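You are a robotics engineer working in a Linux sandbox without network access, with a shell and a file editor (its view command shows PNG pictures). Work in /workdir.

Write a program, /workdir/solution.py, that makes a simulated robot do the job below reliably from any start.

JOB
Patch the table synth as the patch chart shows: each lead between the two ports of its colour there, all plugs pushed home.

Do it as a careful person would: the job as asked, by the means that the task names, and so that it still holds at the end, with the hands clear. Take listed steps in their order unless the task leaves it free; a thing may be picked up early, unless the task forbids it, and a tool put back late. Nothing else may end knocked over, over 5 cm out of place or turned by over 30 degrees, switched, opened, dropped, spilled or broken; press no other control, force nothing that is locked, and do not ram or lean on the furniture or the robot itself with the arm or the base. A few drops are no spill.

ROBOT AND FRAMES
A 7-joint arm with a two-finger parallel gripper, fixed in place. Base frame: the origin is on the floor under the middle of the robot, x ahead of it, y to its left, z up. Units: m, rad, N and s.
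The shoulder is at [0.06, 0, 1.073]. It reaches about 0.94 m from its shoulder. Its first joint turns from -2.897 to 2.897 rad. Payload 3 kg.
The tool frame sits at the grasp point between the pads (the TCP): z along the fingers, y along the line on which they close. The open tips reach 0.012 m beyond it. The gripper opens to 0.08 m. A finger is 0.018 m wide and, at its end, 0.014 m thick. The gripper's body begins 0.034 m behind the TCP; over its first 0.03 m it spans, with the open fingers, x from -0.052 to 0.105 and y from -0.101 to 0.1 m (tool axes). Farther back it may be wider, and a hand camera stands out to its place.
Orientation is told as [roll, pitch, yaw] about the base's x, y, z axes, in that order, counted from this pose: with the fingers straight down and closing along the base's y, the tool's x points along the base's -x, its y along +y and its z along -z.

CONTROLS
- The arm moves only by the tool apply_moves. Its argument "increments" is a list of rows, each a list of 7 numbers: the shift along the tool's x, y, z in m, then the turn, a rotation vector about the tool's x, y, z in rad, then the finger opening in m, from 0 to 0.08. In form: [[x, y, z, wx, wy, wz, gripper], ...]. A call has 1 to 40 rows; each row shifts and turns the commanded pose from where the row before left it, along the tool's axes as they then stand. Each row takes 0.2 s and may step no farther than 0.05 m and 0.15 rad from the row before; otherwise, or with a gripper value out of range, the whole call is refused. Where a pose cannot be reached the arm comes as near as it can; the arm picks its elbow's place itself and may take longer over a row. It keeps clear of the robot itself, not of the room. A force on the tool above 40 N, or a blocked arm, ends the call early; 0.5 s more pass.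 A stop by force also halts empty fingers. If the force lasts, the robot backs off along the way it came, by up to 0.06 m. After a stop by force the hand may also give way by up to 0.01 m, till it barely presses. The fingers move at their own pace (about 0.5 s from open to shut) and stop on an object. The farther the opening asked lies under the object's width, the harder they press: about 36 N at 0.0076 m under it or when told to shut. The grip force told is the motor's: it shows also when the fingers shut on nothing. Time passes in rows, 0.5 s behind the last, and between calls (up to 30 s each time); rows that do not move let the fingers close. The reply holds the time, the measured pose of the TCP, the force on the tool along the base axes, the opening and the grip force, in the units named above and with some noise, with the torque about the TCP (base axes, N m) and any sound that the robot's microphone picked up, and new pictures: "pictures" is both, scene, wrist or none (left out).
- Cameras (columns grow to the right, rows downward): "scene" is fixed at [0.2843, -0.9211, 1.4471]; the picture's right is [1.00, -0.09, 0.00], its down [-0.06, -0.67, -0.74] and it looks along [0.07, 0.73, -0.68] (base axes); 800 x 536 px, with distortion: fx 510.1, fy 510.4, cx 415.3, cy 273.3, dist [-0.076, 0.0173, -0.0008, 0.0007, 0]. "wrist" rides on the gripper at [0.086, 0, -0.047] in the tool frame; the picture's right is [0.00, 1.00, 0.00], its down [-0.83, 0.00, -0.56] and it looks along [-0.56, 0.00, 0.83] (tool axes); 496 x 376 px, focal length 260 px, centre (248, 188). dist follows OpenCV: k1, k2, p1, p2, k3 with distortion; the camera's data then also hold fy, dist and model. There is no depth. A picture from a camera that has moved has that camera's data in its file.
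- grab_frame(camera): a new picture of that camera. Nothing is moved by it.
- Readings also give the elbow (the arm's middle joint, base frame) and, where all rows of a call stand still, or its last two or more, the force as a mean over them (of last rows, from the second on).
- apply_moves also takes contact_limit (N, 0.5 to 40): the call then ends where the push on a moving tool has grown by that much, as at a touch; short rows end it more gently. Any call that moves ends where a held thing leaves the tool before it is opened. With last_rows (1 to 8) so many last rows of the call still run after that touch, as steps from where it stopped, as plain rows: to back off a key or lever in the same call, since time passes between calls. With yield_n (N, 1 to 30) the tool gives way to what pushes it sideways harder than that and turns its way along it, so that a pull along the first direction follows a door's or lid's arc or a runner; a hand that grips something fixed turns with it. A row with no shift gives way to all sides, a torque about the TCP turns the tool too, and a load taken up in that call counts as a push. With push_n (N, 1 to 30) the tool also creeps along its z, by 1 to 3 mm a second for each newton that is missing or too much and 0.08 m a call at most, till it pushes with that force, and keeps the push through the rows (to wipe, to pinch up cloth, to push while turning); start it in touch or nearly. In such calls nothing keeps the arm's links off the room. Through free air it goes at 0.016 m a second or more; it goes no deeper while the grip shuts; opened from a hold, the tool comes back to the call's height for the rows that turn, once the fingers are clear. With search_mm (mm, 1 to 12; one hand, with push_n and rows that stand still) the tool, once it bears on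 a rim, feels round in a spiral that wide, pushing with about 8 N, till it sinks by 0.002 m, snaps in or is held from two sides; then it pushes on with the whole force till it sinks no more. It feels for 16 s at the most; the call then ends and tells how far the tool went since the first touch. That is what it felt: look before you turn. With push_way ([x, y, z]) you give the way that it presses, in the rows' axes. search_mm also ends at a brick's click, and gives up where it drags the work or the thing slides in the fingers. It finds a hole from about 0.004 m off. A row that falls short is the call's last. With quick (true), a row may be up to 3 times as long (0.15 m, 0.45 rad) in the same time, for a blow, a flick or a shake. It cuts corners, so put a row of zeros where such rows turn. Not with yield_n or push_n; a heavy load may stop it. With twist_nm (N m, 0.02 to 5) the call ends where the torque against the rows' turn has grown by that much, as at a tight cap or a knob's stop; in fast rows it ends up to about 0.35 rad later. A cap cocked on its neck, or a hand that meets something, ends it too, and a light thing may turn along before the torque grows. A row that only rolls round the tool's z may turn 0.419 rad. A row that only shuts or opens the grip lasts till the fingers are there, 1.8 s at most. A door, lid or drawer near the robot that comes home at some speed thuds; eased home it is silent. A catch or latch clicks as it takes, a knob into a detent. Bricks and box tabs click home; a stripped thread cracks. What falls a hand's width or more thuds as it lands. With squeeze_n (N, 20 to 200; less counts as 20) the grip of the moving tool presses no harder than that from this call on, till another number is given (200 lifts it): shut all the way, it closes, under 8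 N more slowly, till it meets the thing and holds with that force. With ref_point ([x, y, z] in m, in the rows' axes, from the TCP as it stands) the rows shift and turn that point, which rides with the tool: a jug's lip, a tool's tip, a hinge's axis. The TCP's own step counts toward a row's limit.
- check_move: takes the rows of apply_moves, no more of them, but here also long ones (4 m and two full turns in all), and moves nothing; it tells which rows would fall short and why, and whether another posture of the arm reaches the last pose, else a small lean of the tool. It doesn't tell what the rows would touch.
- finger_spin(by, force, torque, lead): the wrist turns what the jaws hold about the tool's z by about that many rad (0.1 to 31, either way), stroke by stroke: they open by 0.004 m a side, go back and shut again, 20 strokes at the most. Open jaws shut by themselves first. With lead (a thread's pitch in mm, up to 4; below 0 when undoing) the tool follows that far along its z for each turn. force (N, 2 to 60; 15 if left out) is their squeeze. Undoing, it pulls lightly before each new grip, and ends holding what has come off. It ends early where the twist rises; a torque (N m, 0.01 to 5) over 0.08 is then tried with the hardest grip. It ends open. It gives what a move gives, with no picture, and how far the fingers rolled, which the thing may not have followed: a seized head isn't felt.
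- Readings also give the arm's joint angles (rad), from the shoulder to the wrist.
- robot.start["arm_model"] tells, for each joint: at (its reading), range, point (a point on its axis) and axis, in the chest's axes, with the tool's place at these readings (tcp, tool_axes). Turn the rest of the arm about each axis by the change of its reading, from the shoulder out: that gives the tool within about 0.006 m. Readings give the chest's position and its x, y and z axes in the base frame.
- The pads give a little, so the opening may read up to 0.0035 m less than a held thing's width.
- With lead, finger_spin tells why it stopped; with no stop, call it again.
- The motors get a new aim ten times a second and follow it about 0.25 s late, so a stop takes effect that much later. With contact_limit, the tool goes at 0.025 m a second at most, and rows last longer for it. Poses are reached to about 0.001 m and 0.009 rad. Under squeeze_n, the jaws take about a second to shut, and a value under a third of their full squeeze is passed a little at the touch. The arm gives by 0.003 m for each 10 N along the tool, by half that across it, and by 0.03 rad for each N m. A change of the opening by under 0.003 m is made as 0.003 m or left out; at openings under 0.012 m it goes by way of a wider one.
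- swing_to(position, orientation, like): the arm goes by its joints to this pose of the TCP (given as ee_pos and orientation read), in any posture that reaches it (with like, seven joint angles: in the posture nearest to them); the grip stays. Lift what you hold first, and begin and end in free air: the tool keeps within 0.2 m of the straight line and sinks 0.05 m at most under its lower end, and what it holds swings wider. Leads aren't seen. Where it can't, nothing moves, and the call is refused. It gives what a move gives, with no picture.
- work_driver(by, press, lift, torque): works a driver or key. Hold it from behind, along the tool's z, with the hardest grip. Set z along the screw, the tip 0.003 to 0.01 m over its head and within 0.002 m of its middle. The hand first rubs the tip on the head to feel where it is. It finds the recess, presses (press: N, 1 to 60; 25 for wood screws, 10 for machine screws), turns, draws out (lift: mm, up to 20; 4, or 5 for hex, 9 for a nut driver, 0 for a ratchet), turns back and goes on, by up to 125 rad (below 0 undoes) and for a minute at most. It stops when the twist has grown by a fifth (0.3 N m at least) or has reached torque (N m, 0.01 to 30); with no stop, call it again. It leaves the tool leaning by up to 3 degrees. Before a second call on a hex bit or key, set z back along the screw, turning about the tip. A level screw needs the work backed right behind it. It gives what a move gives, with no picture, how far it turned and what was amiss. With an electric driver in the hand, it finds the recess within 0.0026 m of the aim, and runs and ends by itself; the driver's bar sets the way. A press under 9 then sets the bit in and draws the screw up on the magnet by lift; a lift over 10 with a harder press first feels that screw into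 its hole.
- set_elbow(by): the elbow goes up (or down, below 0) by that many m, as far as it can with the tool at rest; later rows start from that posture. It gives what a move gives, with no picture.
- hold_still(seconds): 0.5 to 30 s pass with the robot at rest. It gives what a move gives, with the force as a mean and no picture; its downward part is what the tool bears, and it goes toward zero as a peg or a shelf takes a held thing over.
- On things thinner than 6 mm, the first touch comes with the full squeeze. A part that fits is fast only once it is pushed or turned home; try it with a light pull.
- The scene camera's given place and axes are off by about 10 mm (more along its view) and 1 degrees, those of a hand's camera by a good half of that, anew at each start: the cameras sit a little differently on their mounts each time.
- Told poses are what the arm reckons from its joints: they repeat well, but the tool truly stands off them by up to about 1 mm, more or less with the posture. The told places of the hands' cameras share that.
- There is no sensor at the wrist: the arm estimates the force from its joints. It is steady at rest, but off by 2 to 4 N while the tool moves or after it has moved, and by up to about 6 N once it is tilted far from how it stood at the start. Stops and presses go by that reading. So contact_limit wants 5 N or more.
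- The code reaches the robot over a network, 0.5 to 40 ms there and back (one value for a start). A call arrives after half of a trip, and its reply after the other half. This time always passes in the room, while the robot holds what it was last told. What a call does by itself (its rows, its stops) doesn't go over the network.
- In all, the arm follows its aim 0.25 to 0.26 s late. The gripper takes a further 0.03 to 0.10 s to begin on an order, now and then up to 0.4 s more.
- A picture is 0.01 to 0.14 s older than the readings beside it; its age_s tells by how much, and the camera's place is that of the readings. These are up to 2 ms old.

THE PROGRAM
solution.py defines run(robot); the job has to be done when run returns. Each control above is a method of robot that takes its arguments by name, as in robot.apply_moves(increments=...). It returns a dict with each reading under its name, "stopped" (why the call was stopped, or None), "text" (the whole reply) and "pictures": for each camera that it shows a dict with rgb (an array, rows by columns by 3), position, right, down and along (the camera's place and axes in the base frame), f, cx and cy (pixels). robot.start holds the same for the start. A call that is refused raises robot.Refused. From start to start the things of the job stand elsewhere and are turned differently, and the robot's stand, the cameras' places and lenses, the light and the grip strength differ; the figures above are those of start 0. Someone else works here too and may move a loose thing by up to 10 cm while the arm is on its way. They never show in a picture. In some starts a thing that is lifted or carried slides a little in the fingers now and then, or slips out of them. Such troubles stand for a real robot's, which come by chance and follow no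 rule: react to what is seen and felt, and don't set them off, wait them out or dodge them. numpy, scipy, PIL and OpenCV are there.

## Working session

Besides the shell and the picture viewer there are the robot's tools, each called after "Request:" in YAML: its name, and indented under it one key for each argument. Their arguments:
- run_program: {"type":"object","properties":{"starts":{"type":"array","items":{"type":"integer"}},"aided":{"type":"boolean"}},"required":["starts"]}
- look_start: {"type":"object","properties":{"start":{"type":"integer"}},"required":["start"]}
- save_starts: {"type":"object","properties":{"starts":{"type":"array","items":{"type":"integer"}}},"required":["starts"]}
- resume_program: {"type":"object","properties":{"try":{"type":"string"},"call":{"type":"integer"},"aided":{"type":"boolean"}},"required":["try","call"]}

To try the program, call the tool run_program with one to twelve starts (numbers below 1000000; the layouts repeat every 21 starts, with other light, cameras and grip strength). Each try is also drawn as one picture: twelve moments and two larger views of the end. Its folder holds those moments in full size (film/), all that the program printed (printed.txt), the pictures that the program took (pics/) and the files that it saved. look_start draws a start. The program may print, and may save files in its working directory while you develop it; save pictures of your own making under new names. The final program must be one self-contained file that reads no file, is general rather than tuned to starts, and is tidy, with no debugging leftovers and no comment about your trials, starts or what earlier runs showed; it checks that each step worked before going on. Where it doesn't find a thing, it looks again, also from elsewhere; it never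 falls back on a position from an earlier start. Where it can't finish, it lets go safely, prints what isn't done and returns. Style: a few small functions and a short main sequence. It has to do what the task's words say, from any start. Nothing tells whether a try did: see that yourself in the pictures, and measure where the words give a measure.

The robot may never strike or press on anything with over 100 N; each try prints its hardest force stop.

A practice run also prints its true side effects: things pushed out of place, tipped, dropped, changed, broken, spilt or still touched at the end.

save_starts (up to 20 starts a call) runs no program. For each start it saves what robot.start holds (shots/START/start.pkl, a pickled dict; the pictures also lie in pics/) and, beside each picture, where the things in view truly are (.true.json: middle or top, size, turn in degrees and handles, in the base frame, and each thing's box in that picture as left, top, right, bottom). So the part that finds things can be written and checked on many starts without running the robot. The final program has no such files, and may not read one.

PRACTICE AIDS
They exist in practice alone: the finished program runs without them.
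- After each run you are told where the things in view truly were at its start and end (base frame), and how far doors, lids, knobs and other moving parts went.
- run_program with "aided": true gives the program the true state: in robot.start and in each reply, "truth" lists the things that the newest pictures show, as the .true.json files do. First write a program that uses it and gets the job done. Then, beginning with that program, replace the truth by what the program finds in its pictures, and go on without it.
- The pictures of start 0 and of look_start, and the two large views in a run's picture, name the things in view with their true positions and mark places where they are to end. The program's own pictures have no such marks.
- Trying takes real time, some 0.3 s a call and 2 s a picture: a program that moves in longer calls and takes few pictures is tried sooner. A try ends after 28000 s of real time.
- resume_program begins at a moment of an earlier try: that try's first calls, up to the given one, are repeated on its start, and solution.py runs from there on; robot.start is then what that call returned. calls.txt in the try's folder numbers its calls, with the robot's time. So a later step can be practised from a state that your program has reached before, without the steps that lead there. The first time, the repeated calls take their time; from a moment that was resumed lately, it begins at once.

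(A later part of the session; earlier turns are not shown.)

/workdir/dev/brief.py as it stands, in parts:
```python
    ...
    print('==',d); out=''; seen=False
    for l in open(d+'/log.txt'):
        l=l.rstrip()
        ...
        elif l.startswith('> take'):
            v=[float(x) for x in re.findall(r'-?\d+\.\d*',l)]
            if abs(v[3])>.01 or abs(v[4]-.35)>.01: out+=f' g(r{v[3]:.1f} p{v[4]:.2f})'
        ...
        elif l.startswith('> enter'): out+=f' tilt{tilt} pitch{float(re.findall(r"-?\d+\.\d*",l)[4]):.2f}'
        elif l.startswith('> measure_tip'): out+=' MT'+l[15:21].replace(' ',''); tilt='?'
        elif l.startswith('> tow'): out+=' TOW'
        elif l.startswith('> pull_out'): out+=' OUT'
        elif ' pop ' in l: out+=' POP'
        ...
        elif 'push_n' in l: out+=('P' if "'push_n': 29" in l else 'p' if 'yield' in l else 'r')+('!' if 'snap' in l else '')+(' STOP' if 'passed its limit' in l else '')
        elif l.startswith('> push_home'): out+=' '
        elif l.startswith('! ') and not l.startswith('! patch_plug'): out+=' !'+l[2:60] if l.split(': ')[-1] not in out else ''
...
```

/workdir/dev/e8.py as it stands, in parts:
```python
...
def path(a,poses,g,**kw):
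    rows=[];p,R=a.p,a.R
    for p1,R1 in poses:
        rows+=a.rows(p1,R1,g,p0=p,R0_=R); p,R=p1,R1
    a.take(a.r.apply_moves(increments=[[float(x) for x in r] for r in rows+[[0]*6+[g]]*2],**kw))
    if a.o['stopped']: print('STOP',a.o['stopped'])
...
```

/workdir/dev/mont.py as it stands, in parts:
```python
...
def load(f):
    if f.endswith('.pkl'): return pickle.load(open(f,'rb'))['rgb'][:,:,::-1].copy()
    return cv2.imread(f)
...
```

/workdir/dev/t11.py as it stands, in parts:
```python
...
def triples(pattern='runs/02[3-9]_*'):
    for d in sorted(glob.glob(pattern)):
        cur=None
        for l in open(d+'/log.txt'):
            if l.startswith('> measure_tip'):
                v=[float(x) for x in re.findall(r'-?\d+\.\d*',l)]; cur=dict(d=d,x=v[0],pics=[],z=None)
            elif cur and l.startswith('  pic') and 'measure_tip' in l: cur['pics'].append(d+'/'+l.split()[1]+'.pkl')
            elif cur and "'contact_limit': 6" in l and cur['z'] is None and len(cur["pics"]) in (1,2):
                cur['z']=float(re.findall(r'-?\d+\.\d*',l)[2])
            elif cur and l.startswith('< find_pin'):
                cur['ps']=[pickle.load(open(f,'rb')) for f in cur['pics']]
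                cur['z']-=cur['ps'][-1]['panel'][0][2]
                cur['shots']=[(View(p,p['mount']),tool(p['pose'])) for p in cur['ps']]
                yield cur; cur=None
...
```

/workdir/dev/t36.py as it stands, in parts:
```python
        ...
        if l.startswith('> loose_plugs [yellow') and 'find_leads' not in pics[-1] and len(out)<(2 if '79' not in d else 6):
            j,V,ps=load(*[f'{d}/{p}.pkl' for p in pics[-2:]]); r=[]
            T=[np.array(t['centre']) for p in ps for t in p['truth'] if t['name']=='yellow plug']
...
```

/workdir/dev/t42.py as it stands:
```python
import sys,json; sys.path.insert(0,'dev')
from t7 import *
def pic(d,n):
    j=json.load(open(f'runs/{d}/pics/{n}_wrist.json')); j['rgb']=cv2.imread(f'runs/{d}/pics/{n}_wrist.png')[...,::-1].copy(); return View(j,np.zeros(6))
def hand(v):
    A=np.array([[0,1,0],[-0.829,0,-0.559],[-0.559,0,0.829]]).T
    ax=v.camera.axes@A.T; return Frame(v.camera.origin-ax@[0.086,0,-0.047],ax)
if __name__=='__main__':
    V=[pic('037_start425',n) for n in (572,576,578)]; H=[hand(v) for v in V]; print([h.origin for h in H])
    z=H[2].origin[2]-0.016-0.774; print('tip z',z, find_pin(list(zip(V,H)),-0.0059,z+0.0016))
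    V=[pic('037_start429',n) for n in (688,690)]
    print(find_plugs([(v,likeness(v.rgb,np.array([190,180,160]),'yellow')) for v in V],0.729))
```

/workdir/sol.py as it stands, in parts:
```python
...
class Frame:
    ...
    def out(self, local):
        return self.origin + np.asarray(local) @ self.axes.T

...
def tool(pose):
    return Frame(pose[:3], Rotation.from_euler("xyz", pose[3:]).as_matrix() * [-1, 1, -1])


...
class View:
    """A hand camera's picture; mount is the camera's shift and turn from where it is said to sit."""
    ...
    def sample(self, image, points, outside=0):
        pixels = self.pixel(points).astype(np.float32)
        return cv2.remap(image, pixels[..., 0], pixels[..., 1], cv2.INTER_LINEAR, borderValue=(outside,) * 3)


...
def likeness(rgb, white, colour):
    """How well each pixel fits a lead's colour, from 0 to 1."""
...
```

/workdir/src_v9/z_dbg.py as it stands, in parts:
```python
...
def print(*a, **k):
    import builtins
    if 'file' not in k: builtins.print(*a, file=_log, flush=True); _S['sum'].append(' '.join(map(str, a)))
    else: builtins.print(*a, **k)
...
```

```bash
cd /workdir; grep -n "fell_short\|wound" src/d_arm.py | cut -c1-120; cat > dev/t43.py <<'EOF'
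import sys,re; sys.path.insert(0,'dev')
from t42 import *
num=lambda l:[float(x) for x in re.findall(r'-?\d+\.\d*',l)]
def barrel(shots,white,colour,x,y,end):
    pts=np.array(list(product([x],y+np.linspace(-0.004,0.004,5),end-np.linspace(0.031,0.037,4))))
    return max(v.sample(likeness(v.rgb,white,colour),h.out(pts)[None]).mean() for v,h in shots)
rows=[]; pushes=[]
for d in sorted(glob.glob('runs/03[256]*')):
    pics=[]; tip=None; last=None
    for l in open(d+'/log.txt'):
        if l.startswith('> measure_tip'): e=num(l)[:3]; pics=[]; tip=None
        elif l.startswith('  pic'): pics.append(l.split()[1])
        elif l.startswith('< find_pin'):
            cl,y,end=num(l)[:3]; ps=[pickle.load(open(f'{d}/{p}.pkl','rb')) for p in pics]; pz=ps[-1]['panel'][0][2]
            rows.append((barrel([(View(p,p['mount']),tool(p['pose'])) for p in ps],ps[0]['white'],ps[0]['colour'],e[0],y,end),cl,end,ps[0]['colour'],f'{d}/{pics[0]}.pkl'))
        elif l.startswith('> push_home'): tip=np.array(num(l)[:3])
        elif l.startswith(('> pull_out','> come_free')): tip=None
        elif re.match(r'   \d+ \{',l):
            n=num(l[l.index('}'):])
            if tip is not None and 'push_n' in l and 'yield' in l and last:
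                dep=pz-tool(np.array(last[:6])).out(tip)[2]; pushes.append((dep,last[2]-pz,last[8],'snap' in l,d,l.split()[0]))
            last=n
for r in sorted(rows)[:30]: print(np.round(r[:3],3),*r[3:])
V=[pic('037_start425',n) for n in (572,576,578)]
print('425:',barrel([(v,hand(v)) for v in V],np.array([200,185,160]),'yellow',-0.0059,-0.0004,0.065))
print(len(pushes))
for p in pushes:
    if p[0]>0.026 or p[1]<0.03: print(np.round(p[:3],4),*p[3:])
EOF
python3 dev/t43.py
```

```text
12:        wound = joints[0] + joints[2] - joints[4] * np.cos(joints[5]) - joints[6]       # roughly the yaw, unwrapped
13:        self.pose = np.r_[reading["ee_pos"], roll, pitch, wound + wrap(yaw - wound)]
30:            if self.note(self.robot.apply_moves(increments=increments, **options))["stopped"] or self.fell_short():
47:    def fell_short(self):
61:        if self.fell_short():
[0.101 0.718 0.067] orange runs/036_start225/050_measure_tip.pkl
[0.11  0.625 0.078] yellow runs/032_start47/124_measure_tip.pkl
[0.304 0.728 0.069] orange runs/035_start71/071_measure_tip.pkl
[0.4   1.166 0.075] blue runs/035_start65/043_measure_tip.pkl
[0.449 1.123 0.076] green runs/036_start228/050_measure_tip.pkl
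[0.479 0.994 0.062] orange runs/035_start79/057_measure_tip.pkl
[0.556 0.92  0.073] purple runs/035_start79/043_measure_tip.pkl
[0.662 1.04  0.071] red runs/035_start71/057_measure_tip.pkl
[0.668 0.995 0.072] green runs/032_start47/106_measure_tip.pkl
[0.681 0.922 0.072] purple runs/035_start69/038_measure_tip.pkl
[0.682 0.644 0.065] orange runs/036_start223/072_measure_tip.pkl
[0.697 1.066 0.072] red runs/036_start225/015_measure_tip.pkl
[0.755 1.001 0.071] purple runs/032_start56/029_measure_tip.pkl
[0.771 1.154 0.072] red runs/032_start56/057_measure_tip.pkl
[0.775 1.13  0.058] orange runs/035_start69/143_measure_tip.pkl
[0.777 1.418 0.072] orange runs/036_start223/102_measure_tip.pkl
[0.8   0.904 0.068] orange runs/035_start65/071_measure_tip.pkl
[0.846 1.183 0.072] blue runs/036_start228/085_measure_tip.pkl
[0.846 1.03  0.062] orange runs/036_start229/050_measure_tip.pkl
[0.849 1.045 0.061] orange runs/032_start79/071_measure_tip.pkl
[0.854 1.085 0.07 ] orange runs/032_start79/115_measure_tip.pkl
[0.854 0.965 0.07 ] orange runs/036_start213/085_measure_tip.pkl
[0.866 0.943 0.065] orange runs/035_start80/082_measure_tip.pkl
[0.873 1.001 0.065] orange runs/036_start217/050_measure_tip.pkl
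[0.88  1.119 0.07 ] orange runs/032_start47/092_measure_tip.pkl
[0.883 0.884 0.072] orange runs/035_start65/078_measure_tip.pkl
[0.891 0.614 0.064] orange runs/035_start51/057_measure_tip.pkl
[0.892 0.574 0.068] blue runs/035_start79/078_measure_tip.pkl
[0.902 0.619 0.062] orange runs/035_start79/064_measure_tip.pkl
[0.914 1.339 0.07 ] yellow runs/035_start71/099_measure_tip.pkl
425: 0.10721667
1128
[ 0.028  0.027 19.8  ] True runs/032_start45 108
[ 0.028  0.036 17.   ] True runs/032_start45 154
[ 0.029  0.033 14.8  ] True runs/032_start45 280
[ 0.027  0.034 17.3  ] True runs/032_start45 572
[ 0.028  0.034 21.8  ] True runs/032_start46 188
[ 0.028  0.035 15.8  ] True runs/032_start46 274
[ 0.026  0.037 18.3  ] True runs/032_start46 395
[ 0.025  0.029 19.5  ] True runs/032_start46 442
[ 0.029  0.035 20.1  ] True runs/032_start46 529
[ 0.028  0.034 16.4  ] True runs/032_start47 59
[ 0.027  0.035 10.7  ] True runs/032_start47 100
[ 0.029  0.034 17.3  ] True runs/032_start47 182
[ 0.033  0.032 14.   ] True runs/032_start47 266
[ 0.028  0.034 15.   ] True runs/032_start47 306
[ 0.028  0.032 20.4  ] True runs/032_start47 617
[ 0.026  0.028 23.9  ] False runs/032_start47 712
[ 0.029  0.033 15.8  ] True runs/032_start49 215
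[ 0.027  0.033 11.   ] True runs/032_start49 296
[ 0.03   0.032 15.5  ] True runs/032_start49 380
[ 0.026  0.033 14.7  ] True runs/032_start49 553
[ 0.026  0.036 11.4  ] True runs/032_start49 595
[ 0.024  0.029 19.4  ] True runs/032_start52 101
[ 0.026  0.037 19.7  ] True runs/032_start52 360
[ 0.028  0.034 20.2  ] True runs/032_start52 492
[ 0.028  0.026 22.8  ] True runs/032_start52 536
[ 0.028  0.031 17.3  ] True runs/032_start56 103
[ 0.027  0.037 16.6  ] True runs/032_start56 232
[ 0.028  0.029 27.4  ] True runs/032_start56 524
[ 0.026  0.034 15.   ] True runs/032_start63 102
[ 0.027  0.035 15.8  ] True runs/032_start63 231
[0.029 0.032 8.5  ] True runs/032_start63 310
[ 0.029  0.032 17.9  ] True runs/032_start63 523
[ 0.027  0.035 13.8  ] True runs/032_start79 65
[ 0.026  0.033 17.9  ] True runs/032_start79 107
[ 0.028  0.032 25.3  ] False runs/032_start79 404
[ 0.029  0.038 17.2  ] True runs/032_start79 578
[ 0.028  0.034 10.4  ] True runs/032_start79 687
[ 0.027  0.032 23.9  ] True runs/032_start79 988
[ 0.028  0.033 12.8  ] True runs/035_start46 151
[ 0.028  0.036 13.1  ] True runs/035_start46 284
[ 0.028  0.035 17.6  ] True runs/035_start46 414
[ 0.028  0.038 18.8  ] True runs/035_start46 458
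[ 0.029  0.034 16.3  ] True runs/035_start46 586
[ 0.029  0.033 17.1  ] True runs/035_start47 62
[ 0.03   0.031 21.1  ] False runs/035_start47 271
[ 0.031  0.03  29.2  ] False runs/035_start47 273
[ 0.026  0.037 11.2  ] True runs/035_start47 477
[ 0.027  0.034 17.   ] True runs/035_start47 693
[ 0.029  0.029 17.4  ] True runs/035_start47 780
[ 0.029  0.032 18.7  ] True runs/035_start47 821
[ 0.026  0.042 17.6  ] True runs/035_start47 868
[ 0.027  0.035 18.6  ] True runs/035_start51 271
[ 0.029  0.033 10.9  ] True runs/035_start51 586
[ 0.028  0.032 25.1  ] False runs/035_start51 629
[ 0.027  0.033 18.5  ] True runs/035_start64 150
[ 0.028  0.036 16.8  ] True runs/035_start64 233
[ 0.028  0.032 15.6  ] True runs/035_start64 496
[ 0.027  0.034 15.4  ] True runs/035_start64 622
[ 0.028  0.034 16.8  ] True runs/035_start65 239
[ 0.026  0.033 19.8  ] True runs/035_start65 365
[ 0.027  0.037 12.8  ] True runs/035_start65 452
[ 0.027  0.036 17.7  ] True runs/035_start65 538
[ 0.026  0.035 18.3  ] True runs/035_start69 136
[ 0.028  0.032 18.8  ] True runs/035_start69 179
[ 0.028  0.035 17.7  ] True runs/035_start69 266
[ 0.027  0.026 14.7  ] True runs/035_start69 620
[ 0.028  0.036 13.4  ] True runs/035_start69 663
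[ 0.027  0.033 24.3  ] False runs/035_start69 709
[ 0.026  0.028 18.6  ] True runs/035_start69 755
[ 0.027  0.032 10.8  ] True runs/035_start69 803
[ 0.026  0.036 19.5  ] True runs/035_start71 63
[ 0.029  0.036 17.5  ] True runs/035_start71 153
[ 0.027  0.034 12.6  ] True runs/035_start71 196
[ 0.027  0.035 10.   ] True runs/035_start71 285
[ 0.026  0.034 17.3  ] True runs/035_start71 411
[ 0.028  0.033 11.3  ] True runs/035_start71 589
[ 0.027  0.032 19.   ] True runs/035_start74 62
[ 0.028  0.034 17.1  ] True runs/035_start74 273
[ 0.023  0.026 22.2  ] False runs/035_start74 363
[ 0.03   0.031 14.2  ] True runs/035_start74 410
[ 0.026  0.035 10.9  ] True runs/035_start74 451
[ 0.027  0.034 15.6  ] True runs/035_start74 494
[ 0.027  0.037 18.8  ] True runs/035_start74 632
[ 0.026  0.033 20.7  ] False runs/035_start74 675
[ 0.027  0.035 15.7  ] True runs/035_start79 333
[ 0.027  0.034 17.8  ] True runs/035_start79 590
[ 0.028  0.038 24.3  ] False runs/035_start79 802
[ 0.028  0.035 10.7  ] True runs/035_start80 188
[ 0.03   0.033 18.4  ] True runs/035_start80 238
[ 0.026  0.032 18.6  ] False runs/035_start80 281
[0.028 0.036 9.3  ] True runs/035_start80 418
[ 0.027  0.037 25.   ] False runs/035_start80 462
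[ 0.03   0.034 26.7  ] False runs/035_start80 463
[0.028 0.034 9.9  ] True runs/035_start80 505
[ 0.026  0.027 16.6  ] True runs/035_start80 682
[ 0.027  0.038 13.3  ] True runs/036_start210 108
[ 0.026  0.037 15.7  ] True runs/036_start210 153
[ 0.028  0.034 17.3  ] True runs/036_start210 241
[ 0.03   0.035 15.1  ] True runs/036_start210 293
[ 0.026  0.037 16.6  ] True runs/036_start210 341
[ 0.028  0.033 15.1  ] True runs/036_start210 433
[ 0.029  0.035 18.4  ] True runs/036_start210 571
[ 0.028  0.036 13.8  ] True runs/036_start210 623
[ 0.03   0.035 13.2  ] True runs/036_start213 483
[ 0.028  0.037 14.   ] True runs/036_start216 97
[ 0.027  0.038 13.   ] True runs/036_start216 326
[ 0.026  0.038 19.   ] False runs/036_start216 376
[ 0.031  0.033 25.9  ] False runs/036_start216 377
[ 0.026  0.036 11.4  ] False runs/036_start216 562
[ 0.03   0.033 26.1  ] False runs/036_start216 563
[ 0.026  0.036 14.9  ] True runs/036_start217 67
[ 0.029  0.036 15.3  ] True runs/036_start217 247
[ 0.027  0.039 13.8  ] True runs/036_start217 514
[ 0.027  0.034 12.9  ] True runs/036_start217 655
[ 0.028  0.035 14.4  ] True runs/036_start220 165
[ 0.028  0.035 11.1  ] True runs/036_start220 309
[ 0.028  0.033 12.6  ] True runs/036_start220 353
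[ 0.028  0.034 10.2  ] True runs/036_start222 107
[ 0.029  0.035 17.   ] True runs/036_start222 291
[ 0.027  0.035 14.   ] True runs/036_start223 202
[ 0.027  0.035 13.5  ] True runs/036_start223 249
[0.033 0.033 6.7  ] False runs/036_start223 316
[ 0.028  0.037 12.6  ] True runs/036_start223 711
[ 0.028  0.033 14.7  ] True runs/036_start223 844
[ 0.026  0.04  16.1  ] False runs/036_start224 437
[ 0.029  0.044 22.8  ] True runs/036_start224 536
[ 0.027  0.031 16.1  ] True runs/036_start224 579
[ 0.028  0.034 13.9  ] True runs/036_start225 162
[0.027 0.035 8.2  ] True runs/036_start225 251
[ 0.028  0.037 19.   ] True runs/036_start225 296
[ 0.027  0.04  10.3  ] True runs/036_start225 382
[ 0.028  0.035 23.9  ] True runs/036_start225 426
[ 0.028  0.032 16.6  ] True runs/036_start225 881
[ 0.027  0.037 16.3  ] True runs/036_start228 162
[ 0.026  0.035 18.8  ] True runs/036_start228 205
[ 0.028  0.034 14.6  ] True runs/036_start228 251
[ 0.027  0.036 17.3  ] True runs/036_start228 351
[ 0.029  0.035 13.2  ] True runs/036_start228 439
[ 0.03   0.034 16.5  ] True runs/036_start228 535
[ 0.028  0.035 16.6  ] True runs/036_start228 619
[ 0.027  0.036 17.6  ] True runs/036_start229 151
[ 0.027  0.034 18.9  ] True runs/036_start229 344
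[ 0.028  0.035 10.3  ] True runs/036_start229 673
[ 0.028  0.034 15.8  ] True runs/036_start230 108
[ 0.027  0.034 18.9  ] True runs/036_start230 203
[ 0.027  0.039 16.7  ] True runs/036_start230 250
[ 0.028  0.035 15.1  ] True runs/036_start230 479
[ 0.03   0.034 16.   ] True runs/036_start230 620
[ 0.026  0.037 17.5  ] True runs/036_start230 668
```

```bash
cd /workdir && ls && ls src dev && wc -l src/* && cat src/e_job.py
```

```text
build.sh
dev
pics
runs
shots
sol.py
solution.py
src
src_v1
src_v2
src_v3
src_v4
src_v5
src_v6
src_v7
src_v8
src_v9
start0
v
dev:
b1.py
b2.py
b3.py
b4.py
base.py
body.txt
brief.py
calls.py
e1.py
e10.py
e11.py
e12.py
e13.py
e2.py
e3.py
e4.py
e5.py
e6.py
e7.py
e8.py
e9.py
ed.py
fk.py
lay.py
meas.py
mkres.py
mont.py
p1.py
p2.py
pm.py
show.sh
sol_before.py
solution_v9_clean.py
t1.py
t10.py
t11.py
t12.py
t13.py
t14.py
t15.py
t16.py
t17.py
t18.py
t19.py
t2.py
t20.py
t21.py
t22.py
t23.py
t24.py
t3.py
t30.py
t31.py
t32.py
t33.py
t34.py
t35.py
t36.py
t37.py
t4.py
t40.py
t41.py
t42.py
t43.py
t5.py
t6.py
t7.py
t8.py
t9.py
x1.py
x2.py
x429.py
xr.py
xs.py

src:
a_geo.py
b_see.py
c_plug.py
d_arm.py
e_job.py
z_dbg.py
  151 src/a_geo.py
  224 src/b_see.py
  111 src/c_plug.py
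  168 src/d_arm.py
  595 src/e_job.py
   68 src/z_dbg.py
 1317 total
# ---------------------------------------------------------------- the job

class Job:
    def __init__(self, robot):
        self.arm = Arm(robot)
        self.panel = self.chart = None
        self.face = self.white = None     # the panel's print and the colour of its paper
        self.patch = {}           # colour: its two ports
        self.seated = {}          # port that holds its plug: whether that snapped home
        self.loose = {}           # colour: its loose plugs as last seen
        self.lanes = None         # where on the table plugs lay at first, in the panel's frame
        self.missed = []          # poses in which a grasp failed

    @property
    def table(self):
        return self.panel.origin[2] - SYNTH_HEIGHT

    def hole(self, port):
        return self.panel.out(GRID[PORTS.index(port)] * PORT_PITCH)

    # ---- keeping clear

    def distance(self, points):
        """How far points are from the synth, its knobs, the seated plugs and the chart."""
        boxes = [(self.panel, [-0.07, -END_WALL, -0.1], [0.13, END_WALL, 0]),
                 (self.panel, [0.099, -0.133, 0], [0.123, 0.133, 0.014]),
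                 (self.chart, [-0.01, -0.22, -0.15], [0.31, 0.22, 0.004])]
        boxes += [(level(self.hole(port)), [-0.007, -0.007, 0], [0.007, 0.007, 0.047]) for port in self.seated]
        gaps = [np.maximum(low - local, local - high).max(-1)
                for frame, low, high in boxes for local in [frame.into(points)]]
        return np.min(gaps, 0)

    def clearance(self, pose, opening):
        """The room round the hand; the fingers may come a little closer than its other parts."""
        hand, tips = tool(pose).out(HAND), tool(pose).out(fingers(opening))
        return min(self.distance(hand).min(), hand[:, 2].min() - self.table, self.distance(tips).min() + 0.003)

    def route(self, goal):
        """Poses that lead up, across and down to the goal, as low as is safe."""
        start = self.arm.pose
        count = int(max(length((goal - start)[:2]) / 0.1, abs(goal - start)[5] / 0.6)) + 2
        for height in self.table + np.array([0.21, 0.26, 0.31, 0.37]):
            ends = [raised(pose, max(height - pose[2], 0)) for pose in (start, goal)]
            across = [within_reach(pose) for pose in np.linspace(*ends, count)]
            between = np.linspace(across[:-1], across[1:], 4)[1:-1].reshape(-1, 6)
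            if self.chart is None or all(self.clearance(pose, OPEN) > 0.015 for pose in between):
                break
        return across + [goal]

    def travel(self, goal, slack=0.02):
        """Goes to the goal; with a lead in the hand it goes by feel, in case a cord has caught."""
        pace = dict(step=0.025, contact_limit=12) if self.arm.opening == SHUT else dict(step=0.045)
        if not self.arm.carry(*self.route(goal), **pace):
            raise Trouble("the arm was stopped on its way")
        if not self.arm.arrived(goal, slack):
            raise Trouble("the arm falls short of a pose")

    def come_free(self):
        """Rises out of the cords' reach by feel; a loop caught on a pad is slackened and drawn off sideways."""
        arm = self.arm
        for aside in [(0, 0), (0, 0.12), (0, -0.12), (0.12, 0), (-0.12, 0), (0, 0.15), (0, -0.15)]:
            high = level(np.r_[arm.pose[:2], self.table + 0.3], arm.pose[5]).out([*aside, 0])
            if arm.feel(within_reach(np.r_[high, 0, 0, arm.pose[5]]), 10):
                return
            slack = self.panel.out(np.clip(self.panel.into(arm.pose[:3]), [0, -0.09, 0.13], [0, 0.09, 0.13]))
            arm.feel(np.r_[slack, 0, 0, arm.pose[5]], 14)
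        raise Snared

    # ---- looking

    def find_synth(self):
        """Finds the panel, and measures the hand camera's mounting error on its rings."""
        arm = self.arm
        arm.go(within_reach(np.r_[arm.pose[:2], 1.12, 0, 0, arm.pose[5]]))
        for radius, angle in product((0.47, 0.56, 0.4), np.radians([10, 45, -25, 75, -55])):
            arm.go(looking(heading(angle) * radius + 0.775 * UP, 0.45, angle, 0.5))
            view = arm.look()
            grid = find_port_grid(view, 0.775)
            if grid:
                break
        else:
            raise Trouble("the synth is not in sight")
        slack = np.r_[[0.1] * 4, [0.03] * 3, [0.04] * 3]
        shots = [(view.picture, ring_pixels(view, grid, 0.006))]
        panel, mount = fit_panel(shots, level(grid.origin, grid.yaw), arm.mount, slack)
        for yaw, pitch in ((-1.3, 0.2), (0, 0), (1.4, 0.5)):
            arm.go(looking(panel.origin, 0.24, panel.yaw + yaw, pitch))
            view = View(arm.look().picture, mount)
            shots.append((view.picture, ring_pixels(view, panel, 0.02)))
            panel, mount = fit_panel(shots, panel, mount, slack)
        if min(len(rings) for _, rings in shots) < len(PORTS) / 2:
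            raise Trouble("the ports do not show clearly")
        self.panel, arm.mount, self.white = panel, mount, paper_white(view, panel)
        self.face = panel_print(View(shots[2][0], mount), panel)

    def read_chart(self):
        target, yaw = self.panel.out([0.3, 0, 0.09]), self.panel.yaw
        for distance, aside in ((0.4, 0), (0.34, 0), (0.38, 0.12), (0.38, -0.12), (0.3, 0)):
            self.arm.go(looking(target + self.panel.axes[:, 1] * aside, distance, yaw, -0.1))
            view = self.arm.look()
            fit, chart = find_chart(view, self.panel)
            patch, clearness = read_patch(view, chart)
            if fit > 0.4 and clearness > 0.4 and patch == self.patch:
                self.chart = chart
                return
            if fit > 0.3:
                target, yaw, self.patch = chart.out([CHART_RISE, 0, 0]), chart.yaw, patch
        raise Trouble("the chart cannot be read")

    def check_panel(self, view):
        """Tells whether the panel shows where it should; then updates its place from the free ports' rings."""
        rings = ring_pixels(view, self.panel, 0.005)
        free = [number for number, port in enumerate(PORTS) if port not in self.seated]
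        in_view = (abs(view.pixel(self.panel.out(GRID[free] * PORT_PITCH)) - [248, 138]) < [236, 126]).all(1)
        if not rings or len(rings.keys() & free) < in_view.sum() / 2:
            fit, panel = find_print(view, self.panel, self.face)
            if fit < 0.15 or length(panel.origin - self.panel.origin) > 0.005:
                return False
        slack = np.r_[0.01, 0.01, 0, 0.003, np.zeros(6)]
        self.panel, _ = fit_panel([(view.picture, rings)], self.panel, self.arm.mount, slack)
        return True

    def track_synth(self):
        """Finds the panel anew by its print, in case it has been moved."""
        for distance in (0.36, 0.44):
            view, = self.survey(self.panel.origin, self.panel.yaw, distance, [(0, 0.4)])
            fit, panel = find_print(view, self.panel, self.face)
            if fit > 0.35:
                self.panel = panel
                self.check_panel(view)
                return
        raise Trouble("the synth is not in sight")

    def check_ports(self):
        """Makes sure that no port has lost its plug: an empty one shows its dark hole."""
        for view in self.survey(self.panel.origin, self.panel.yaw, 0.3, ((-0.04, 0.45), (0.04, 0.2))):
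            for number, middle in ring_pixels(view, self.panel, 0.003).items():
                _, saturation, brightness = tint(cv2.getRectSubPix(view.rgb, (1, 1), tuple(middle)), self.white)
                if PORTS[number] in self.seated and brightness < -1.5 and saturation < 0.45:
                    del self.seated[PORTS[number]]

    def outward(self, side):
        return self.panel.yaw + side * np.pi / 2

    def survey(self, spot, yaw, distance=0.3, stands=((-0.06, 0.55), (0.06, 0.55))):
        """Views of a place on the table, from stands given as a shift sideways and a pitch."""
        self.arm.opening, views = OPEN, []
        for aside, pitch in stands:
            target = np.r_[spot[:2], self.table] + aside * heading(yaw + np.pi / 2)
            pose = looking(target, distance, easy_yaw(yaw, spot), pitch)
            while self.clearance(pose, OPEN) < 0.025:
                pose = within_reach(raised(pose, 0.02))
            self.travel(pose, 0.15)
            views.append(self.arm.look())
        return views

    def sights(self, colour, views):
        return [(view, likeness(view.rgb, self.white, colour)) for view in views]

    def may_lie(self, colour, point):
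        """Whether a loose plug of this lead can be at this point."""
        gaps = {port: length(point - self.hole(port) - 0.017 * UP) for port in self.seated}
        reach = dict.fromkeys(self.patch[colour], CORD_LENGTH + 0.05)
        return (self.distance(point) > 0 and point[2] > self.table - 0.005 and length(point - self.panel.origin) < 0.55
                and all(0.02 < gap < reach.get(port, 1) for port, gap in gaps.items()))

    def loose_plugs(self, colour, views):
        found = [fit for fit in find_plugs(self.sights(colour, views), self.table) if self.may_lie(colour, fit[1][:3])]
        return [(score, plug) for score, plug in found[:len(self.free_ports(colour))] if score > 0.75 * found[0][0]]

    def find_leads(self, colours):
        """Looks at the table on both sides of the synth and notes where these leads' loose plugs lie."""
        found = {colour: [] for colour in colours}
        for side in (1, -1):
            views = self.survey(self.panel.out([0.03, side * 0.26, 0]), self.outward(side), 0.36)
            for colour in colours:
                found[colour] = max(found[colour], self.loose_plugs(colour, views),
                                    key=lambda fits: sum(score - 0.4 for score, _ in fits))
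        self.loose.update({colour: [plug for _, plug in found[colour]] for colour in colours})

    def free_ports(self, colour):
        return [port for port in self.patch[colour] if port not in self.seated]

    # ---- taking hold

    def clutter(self, views):
        """A function that tells how much of the loose leads shows where the fingers would come down."""
        colours = [colour for colour in self.patch if colour != "white" or self.free_ports(colour)]
        shown = [(view, np.max([likeness(view.rgb, self.white, colour) for colour in colours], 0)) for view in views]

        def under(pose, opening):
            across = both(*opening / 2 + np.linspace(0.001, 0.015, 7))
            tips = np.array(list(product(np.linspace(-0.009, 0.009, 7), across, [0.005])))
            return np.min([view.sample(like, tool(pose).out(tips)[None]) for view, like in shown], 0).mean()
        return under

    def best_grasp(self, grasps, views, crowded):
        """The reachable one of (cost, pose, opening, ...) that costs least, counting clutter and lack of room."""
        under, rated = self.clutter(views), []
        for cost, pose, opening, *rest in sorted(grasps, key=lambda grasp: grasp[0]):
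            if len(rated) > 9 and cost > rated[9][0]:
                break
            shifted = [(under(other, opening) + 5 * abs(aside), other) for aside in (0, -0.0025, 0.0025)
                       for other in [pose + np.r_[aside * tool(pose).axes[:, 1], 0, 0, 0]]]
            crowding, pose = min(shifted, key=lambda choice: choice[0])
            room = self.clearance(pose, opening)
            cost += 14 * crowding + ramp(room, 0.014, 0.004)
            cost += sum(2 * ramp(length((pose - other)[:3]), 0.02, 0) for other in self.missed)
            cost += 4 * ramp(abs(pose[5] - easy_yaw(pose[5], pose[:3])), 0.25, 0.65)
            cost += 2 * ramp(abs(stretch(pose) - 0.475), 0.2, 0.245)
            if room > 0.004 and crowding < crowded:
                rated = sorted(rated + [(cost, pose, opening, *rest)], key=lambda grasp: grasp[0])
        for _, pose, *rest in rated[:16]:
            if self.arm.reaches(*self.route(pose)):
                return pose, *rest
        raise Awkward("there is no room for the fingers")

    def locate(self, colour):
        """Looks at the lead's loose plugs, where they were last and else anywhere, till it finds a way to take one."""
        for again in (False, True):
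            if again or not self.loose[colour]:
                self.find_leads([colour])
            for last in self.loose[colour]:
                views = self.survey(last[:3], last[3] + np.pi)
                plugs = [plug for _, plug in self.loose_plugs(colour, views)]
                with suppress(Awkward):
                    return self.best_grasp(plug_grasps(plugs), views, 0.13)
        raise Awkward("no plug lies free")

    def take(self, pose, sink=0.0015, gap=0.001):
        """Lowers the fingers to the pose and on as far as they may sink, and shuts them gently a gap higher."""
        arm = self.arm
        if not arm.arrived(raised(pose, 0.08), 0.04):
            self.travel(within_reach(raised(pose, 0.08)))
        self.missed.append(pose)
        arm.settle(raised(pose, 0.08))
        if arm.feel(raised(pose, 0.008), 8):
            arm.feel(raised(pose, -sink), 7, 0.001)
        if arm.pose[2] - pose[2] > 0.005:
            raise Awkward("something lies in the fingers' way")
        arm.lift_off(gap)
        arm.grip(SHUT, squeeze_n=20)

    def pick(self, colour):
        """Looks closely at a plug and takes it by its barrel; gives how it lies in the tool frame."""
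        arm = self.arm
        pose, _, aimed, _ = self.locate(colour)
        arm.opening = 0.05
        self.travel(within_reach(raised(pose, 0.13) + np.r_[tool(pose).axes[:2, 1] * 0.05, 0, 0, 0, 0]))
        views = [arm.look()]
        arm.go(within_reach(raised(pose, 0.08)))
        views.append(arm.look())
        near = [plug for _, plug in self.loose_plugs(colour, views) if length(plug[:2] - aimed[:2]) < 0.02]
        if not near:
            raise Trouble("a plug is no longer where it was")
        pose, arm.opening, _, held = self.best_grasp(plug_grasps(near), views, 0.087)
        self.take(pose)
        arm.rise(0.04, step=0.01)
        if not arm.holds_plug():
            raise Trouble("the fingers missed a plug")
        self.missed.pop()
< truncated lines 372-425 >
...bot = np.copysign(0.012, np.sin(yaw - bearing(self.hole(port) - SHOULDER)))

        def beside(height):
            return placing(tip + [0, toward_robot, 0], self.hole(port) + height * UP, yaw)

        def look():
            shots.append((arm.look(), tool(arm.pose)))
            return self.check_panel(shots[-1][0])

        self.travel(beside(0.1))
        if not look():
            raise Trouble("the ports are not where they were")
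        arm.go(beside(0.016), step=0.012)
        if arm.feel(beside(-0.018), step=0.004):
            raise Trouble("a plug does not stand in the fingers")
        tip = np.array([tip[0], 0, arm.pose[2] - self.panel.origin[2]])
        for height in (0.045, 0.016):
            arm.go(beside(height), step=0.012)
            look()
        clearness, y, end = find_pin(shots, tip[0], tip[2] + 0.0016)
        eye = shots[-1][1].into(shots[-1][0].camera.origin)
        ray = np.array([tip[0], y, end - 0.0016]) - eye
        found = eye + ray * (tip[2] - eye[2]) / ray[2]
        if not arm.holds_plug() or abs(found[0] - tip[0]) > 0.018 and clearness > 0.3:
            raise Trouble("a plug does not stand in the fingers")
        return found if clearness > 0.3 else tip

    def sweep(self, port, tip, yaw, radius):
        """Leads the pin round the port just over the panel, so that no cord stays under the plug's shoulder."""
        offsets = [*(radius * heading(np.linspace(0.5, 2.5, 9) * np.pi)), np.zeros(3)]
        self.arm.go(*(placing(tip + offset, self.hole(port) + 0.0025 * UP, yaw) for offset in offsets), step=0.01)

    def depth(self, tip):
        return self.panel.origin[2] - tool(self.arm.pose).out(tip)[2]

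    def enter(self, port, tip, yaw, pitch):
        """Sets the pin into the port, feeling round it where the first try meets the panel; tells whether it is in."""
        arm = self.arm
        for aside in [(0, 0), (0.0025, 0), (-0.0025, 0), (0, 0.002), (0, -0.002)]:
            arm.settle(placing(tip + [*aside, 0], self.hole(port) + 0.006 * UP, yaw, pitch))
            arm.rise(-0.024, step=0.004, contact_limit=6)
            if not arm.holds_plug():
                raise Trouble("a plug slipped out")
            if self.depth(tip) < 0.004:
                arm.press(10)
            if self.depth(tip) > 0.004:
                return True
            arm.rise(0.01)

    def work_in(self, port, tip):
        """Works the pin half way down its port, rocking it where it wedges."""
        arm, hole = self.arm, self.hole(port)
        roll, pitch, yaw = arm.pose[3:]
        leans = [(0.08, 0), (-0.08, 0), (0.17, 0), (-0.17, 0), (0, 0.05), (0, -0.05), (0, 0)]
        while arm.holds_plug() and leans and self.depth(tip) < 0.015:
            if not arm.press(14) and arm.holds_plug():
                arm.press(14, placing(tool(arm.pose).into(hole), hole, yaw, *np.add((pitch, roll), leans.pop(0))))

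    def twist(self, port, force):
        """Turns the plug to and fro in its port under a push (or pull), which then meets less friction."""
        hole, (roll, pitch, yaw) = self.hole(port), self.arm.pose[3:]
        held = tool(self.arm.pose).into(hole)
        self.arm.press(force, *(placing(held, hole, yaw + by, pitch, roll) for by in (0.26, -0.26, 0.26, -0.26, 0)))

    def push_home(self, port, tip):
        """Pushes the plug down, only a little harder than it resists, till it snaps in; twists it where it sticks."""
        arm, twists = self.arm, 0
        self.work_in(port, tip)
        while arm.holds_plug() and not arm.snapped and twists < 3 and 0.012 < self.depth(tip) < 0.035:
            before = self.depth(tip)
            arm.press(np.clip(arm.reading["force"][2] + 19, 19, 29))
            if not arm.snapped and self.depth(tip) - before < 0.0025:
                self.twist(port, 28)
                twists += 1
        arm.ease()

    def pull_out(self, port, tip):
        """Twists a plug out, too gently to lift the synth; tells whether it came, and else pushes it back."""
        for _ in range(10):
            self.twist(port, -9)
            if self.depth(tip) < 0.003:
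                return True
        self.push_home(port, tip)

    def regrip(self, port):
        """Takes hold of a plug that has left the fingers and stands in its port; gives about where its tip is."""
        arm = self.arm
        pose = placing(np.zeros(3), self.hole(port) + 0.044 * UP, arm.pose[5])
        arm.grip(EASED)
        arm.go(np.r_[arm.pose[:2], pose[2] + 0.035, arm.pose[3:]], raised(pose, 0.035), step=0.01)
        arm.feel(pose, 8)
        arm.grip(SHUT)
        if not arm.holds_plug():
            arm.grip(EASED)
            raise Trouble("a plug slipped out")
        return np.array([0, 0, 0.056])

    def plug_in(self, port, expected):
        """Plugs the upright plug in; one that does not snap home is drawn out and tried again."""
        arm = self.arm
        arm.snapped, yaw = False, easy_yaw(arm.pose[5], self.hole(port))
        for radius in (0.011, 0.02, 0.026, 0.026):
            tip = self.measure_tip(port, expected, yaw)
            self.sweep(port, tip, yaw, radius)
            if not self.enter(port, tip, yaw, np.clip((expected[0] - tip[0]) / tip[2], -0.15, 0.15)):
                continue
            self.push_home(port, tip)
            if not arm.snapped and not arm.holds_plug():
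                tip = expected = self.regrip(port)
                self.push_home(port, tip)
            if arm.snapped or not self.pull_out(port, tip):
                self.seated[port] = arm.snapped
                arm.grip(EASED)
                arm.rise(0.06)
                return self.come_free()
        raise Trouble("a plug does not go home")

    # ---- laying leads on the table

    def side_of(self, point):
        return np.sign(self.panel.into(point[:3])[1])

    def landing(self, ports, side, skip=None):
        """A rating, a port and the freest place within a cord's reach of it to lay a plug that comes from this side."""
        others = np.array([plug[:3] - heading(plug[3]) * back for colour, plugs in self.loose.items() if colour != skip
                           for plug in plugs for back in np.arange(-0.05, 0.2, 0.01)] + [np.zeros(3)])
        rated = []
        for port, to, aside in product(ports, (1, -1), np.linspace(-0.6, 0.6, 19)):
            way, lanes = heading(self.outward(to) + aside), np.r_[self.lanes[self.lanes[:, 1] * to > 0, 0], -0.02, 0.08]
            spot = np.r_[self.hole(port)[:2], self.table] + LAID_OUT * way
            (x, y, _), radius = self.panel.into(spot), length((spot - SHOULDER)[:2])
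            room = length(others[:, None] - spot - np.linspace(-0.03, 0.09, 7)[:, None] * way).min()
            faults = [0.1 * abs(x - lanes.mean()), 2 * max(lanes.min() + 0.08 - x, x - lanes.max(), 0),
                      0.5 * max(to * y - END_WALL - 0.16, 0),                               # off the known table top
                      0.3 * max(radius - 0.66, 0.38 - radius, 0), max(radius - 0.71, 0),    # hard to reach
                      max(0.11 - self.distance(spot + 0.03 * UP), 0),                       # no room for the hand
                      0.015 * (to != side)]                                                 # across the synth
            rated.append((min(room, 0.08) - sum(faults), port, spot))
        return max(rated, key=lambda rating: rating[0])

    def laying(self, port, spot, hang, yaw, pitch=0.0):
        """Poses that lift a plug whose tip hangs so far under the fingers and lay it on the spot, tail to the port."""
        start, way = self.arm.pose, heading(bearing(spot - self.hole(port)))
        foot, side = spot + 0.065 * way, self.side_of(start)
        beside = side == self.side_of(spot) and abs(self.panel.into(start[:3])[1]) > END_WALL
        top = np.r_[start[:2], self.table + hang + (0.06 if beside else 0.19)]
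        top += heading(self.outward(side)) * 0.1 * (hang == CORD_LENGTH)
        points = [*np.linspace(top, np.r_[foot[:2], top[2]], 4), foot + (hang + 0.03) * UP]
        points += [foot + 0.96 * hang * (UP * np.cos(angle) - way * np.sin(angle)) for angle in np.linspace(0.1, 1, 6)]
        shares = ramp(np.arange(len(points)), 0, 3)
        yaws = start[5] + shares * (hanging(foot, yaw)[5] - start[5])
        return [pose for pose in map(hanging, points, yaws, shares * pitch) if self.clearance(pose, EASED) > 0.005]

    def lay_out(self, colour):
        """Lets the held lead's other plug down on a free place; gives the port for the held one."""
        arm = self.arm
        _, port, spot = self.landing(self.patch[colour], self.side_of(arm.pose), colour)
        yaw = bearing(spot - self.hole(port))
        poses = self.laying(port, spot, CORD_LENGTH, yaw)
        self.loose[colour] = [np.r_[spot, yaw, 0]]
        if not (arm.carry(*poses[:1], step=0.03, contact_limit=12) and arm.carry(*poses[1:5], step=0.03)
                and arm.go(*poses[5:6], step=0.006) and arm.go(*poses[6:], step=0.02)):
            raise Trouble("a lead caught or slipped out")
        return port

    def put_down(self, colour, hang=0.065):
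        """Lays the plug that is in or under the fingers on a free place, never pulling its cord taut, and lets go."""
        arm, side, tugs = self.arm, self.side_of(self.arm.pose), 0
        if arm.opening == SHUT and arm.reading["gripper_width"] > 0.001:
            ports = [port for port in self.patch[colour] if port in self.seated] or [(1, 1) if side > 0 else (4, 1)]
            _, port, spot = self.landing(ports, side)
            outward = bearing(spot - self.hole(port))
            self.loose[colour] = [np.r_[spot, outward, 0]]
            anchor = self.hole(port) + 0.06 * UP
            slack = min(TETHER, CORD_LENGTH + 0.04 - hang) if port in self.seated else 1
            yaw, pitch = (outward + np.pi, 0.5) if arm.holds_plug() else (arm.pose[5], 0)
            for pose in self.laying(port, spot, hang, yaw, pitch):
                pose[:3] = anchor + (pose[:3] - anchor) * min(1, slack / length(pose[:3] - anchor))
                back = arm.pose - pose
                safe = tugs < 3 and self.clearance(pose, EASED) > 0.005
                if safe and not arm.carry(pose, step=0.005, contact_limit=10, squeeze_n=20):
                    arm.go(arm.pose + back * 0.012 / max(length(back[:3]), 0.04), step=0.01)
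                    slack, tugs = length(arm.pose[:3] - anchor), tugs + 1
        arm.grip(0.04)
        self.come_free()

    def tow(self, colour):
        """Takes a lead by its cord, near a plug that cannot be grasped where it lies, and lays that plug elsewhere."""
        ends = [plug[:3] for plug in self.loose[colour]]
        holes = [self.hole(port) for port in self.patch[colour] if port in self.seated]
        middle = [*ends, *holes, self.panel.origin][0]
        views = self.survey(middle, self.outward(self.side_of(middle)), 0.33, ((-0.07, 0.6), (0.07, 0.6), (0, 0.15)))
        parts = [plug[:3] + heading(*plug[3:]) * ahead
                 for plugs in self.loose.values() for plug in plugs for ahead in (-0.01, 0.01, 0.03)]
        sights = self.sights(colour, views)
        pieces = [piece for piece in find_cord(sights, middle, self.table)
                  if self.distance(piece[:3]) > 0 and all(length(piece[:3] - part) > 0.022 for part in parts)]
        ends = ends or sorted((piece[:3] for piece in pieces), key=lambda point: length(point - middle))[-1:]
        floors = [self.table + SYNTH_HEIGHT * (self.distance(np.r_[piece[:2], self.table]) < 0.015) for piece in pieces]
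        pose, self.arm.opening, hang = self.best_grasp(cord_grasps(pieces, floors, ends, sights), views, 1)
        self.take(pose, 0.005, 0.0005)
        if self.arm.reading["gripper_width"] < 0.001:
            raise Trouble("the fingers missed a cord")
        self.put_down(colour, hang)

    # ---- one plug after the other

    def readiness(self, colour):
        """Rates a half done lead highest, and the others by the room that their second plug would find."""
        if len(self.free_ports(colour)) == 1:
            return 1
        if not self.loose[colour]:
            return -1
        return self.landing(self.patch[colour], self.side_of(self.loose[colour][0]), colour)[0]

    def patch_plug(self, colour):
        self.arm.unwind()
        tip = self.stand_up(*self.pick(colour))
        ports = self.free_ports(colour)
        self.plug_in(self.lay_out(colour) if len(ports) == 2 else ports[0], tip)
        if len(ports) == 1:
            self.loose[colour] = []

    def recover(self, colour):
        """Frees the hand, and makes sure of where the synth and the plugs are."""
        self.put_down(colour)
        self.track_synth()
        self.check_ports()
        self.find_leads(list(filter(self.free_ports, self.patch)))

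    def attempt(self, step, *colour):
        """Runs a step; gives its trouble, if there was any."""
        try:
            step(*colour)
        except (Trouble, self.arm.robot.Refused) as trouble:
            print(*colour, trouble, sep=": ")
            return trouble

    def look_round(self):
        self.find_synth()
        self.read_chart()
        self.find_leads(self.patch)
        self.lanes = self.panel.into(np.reshape([plug[:3] for plugs in self.loose.values() for plug in plugs], (-1, 3)))

    def next_lead(self, failures):
        waiting = [colour for colour in self.patch if self.free_ports(colour) and failures[colour] < 6]
        return max(waiting, key=lambda colour: self.readiness(colour) - 0.1 * failures[colour], default=None)

    def patch_leads(self):
        """Goes through the leads; an awkward one waits till the others have made room, and is then towed free."""
        failures = dict.fromkeys(self.patch, 0)
        while colour := self.next_lead(failures):
            trouble = self.attempt(self.patch_plug, colour)
            if trouble:
                failures[colour] += 1
                self.attempt(self.recover, colour)
            if isinstance(trouble, Awkward) and (failures[colour] > 1 or self.next_lead(failures) == colour):
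                self.attempt(self.tow, colour)
                self.attempt(self.recover, colour)

    def missing(self):
        if self.chart is None:
            return ["every lead"]
        return [f"{colour} at column {port[0] + 1}, row {port[1] + 1}"
                for colour, ports in self.patch.items() for port in ports if not self.seated.get(port)]

    def withdraw(self):
        self.arm.grip(OPEN)
        self.arm.go(within_reach(np.r_[self.arm.pose[:2], 1.1, 0, 0, self.arm.pose[5]]))


def run(robot):
    job = Job(robot)
    with suppress(Snared):
        lost = job.attempt(job.look_round) and job.attempt(job.look_round)
        for _ in range(2):
            if job.missing() and not lost:
                job.patch_leads()
                job.attempt(job.check_ports)
        job.attempt(job.withdraw)
    print("Not done: " + "; ".join(job.missing()) if job.missing() else "All plugs are home.")
```

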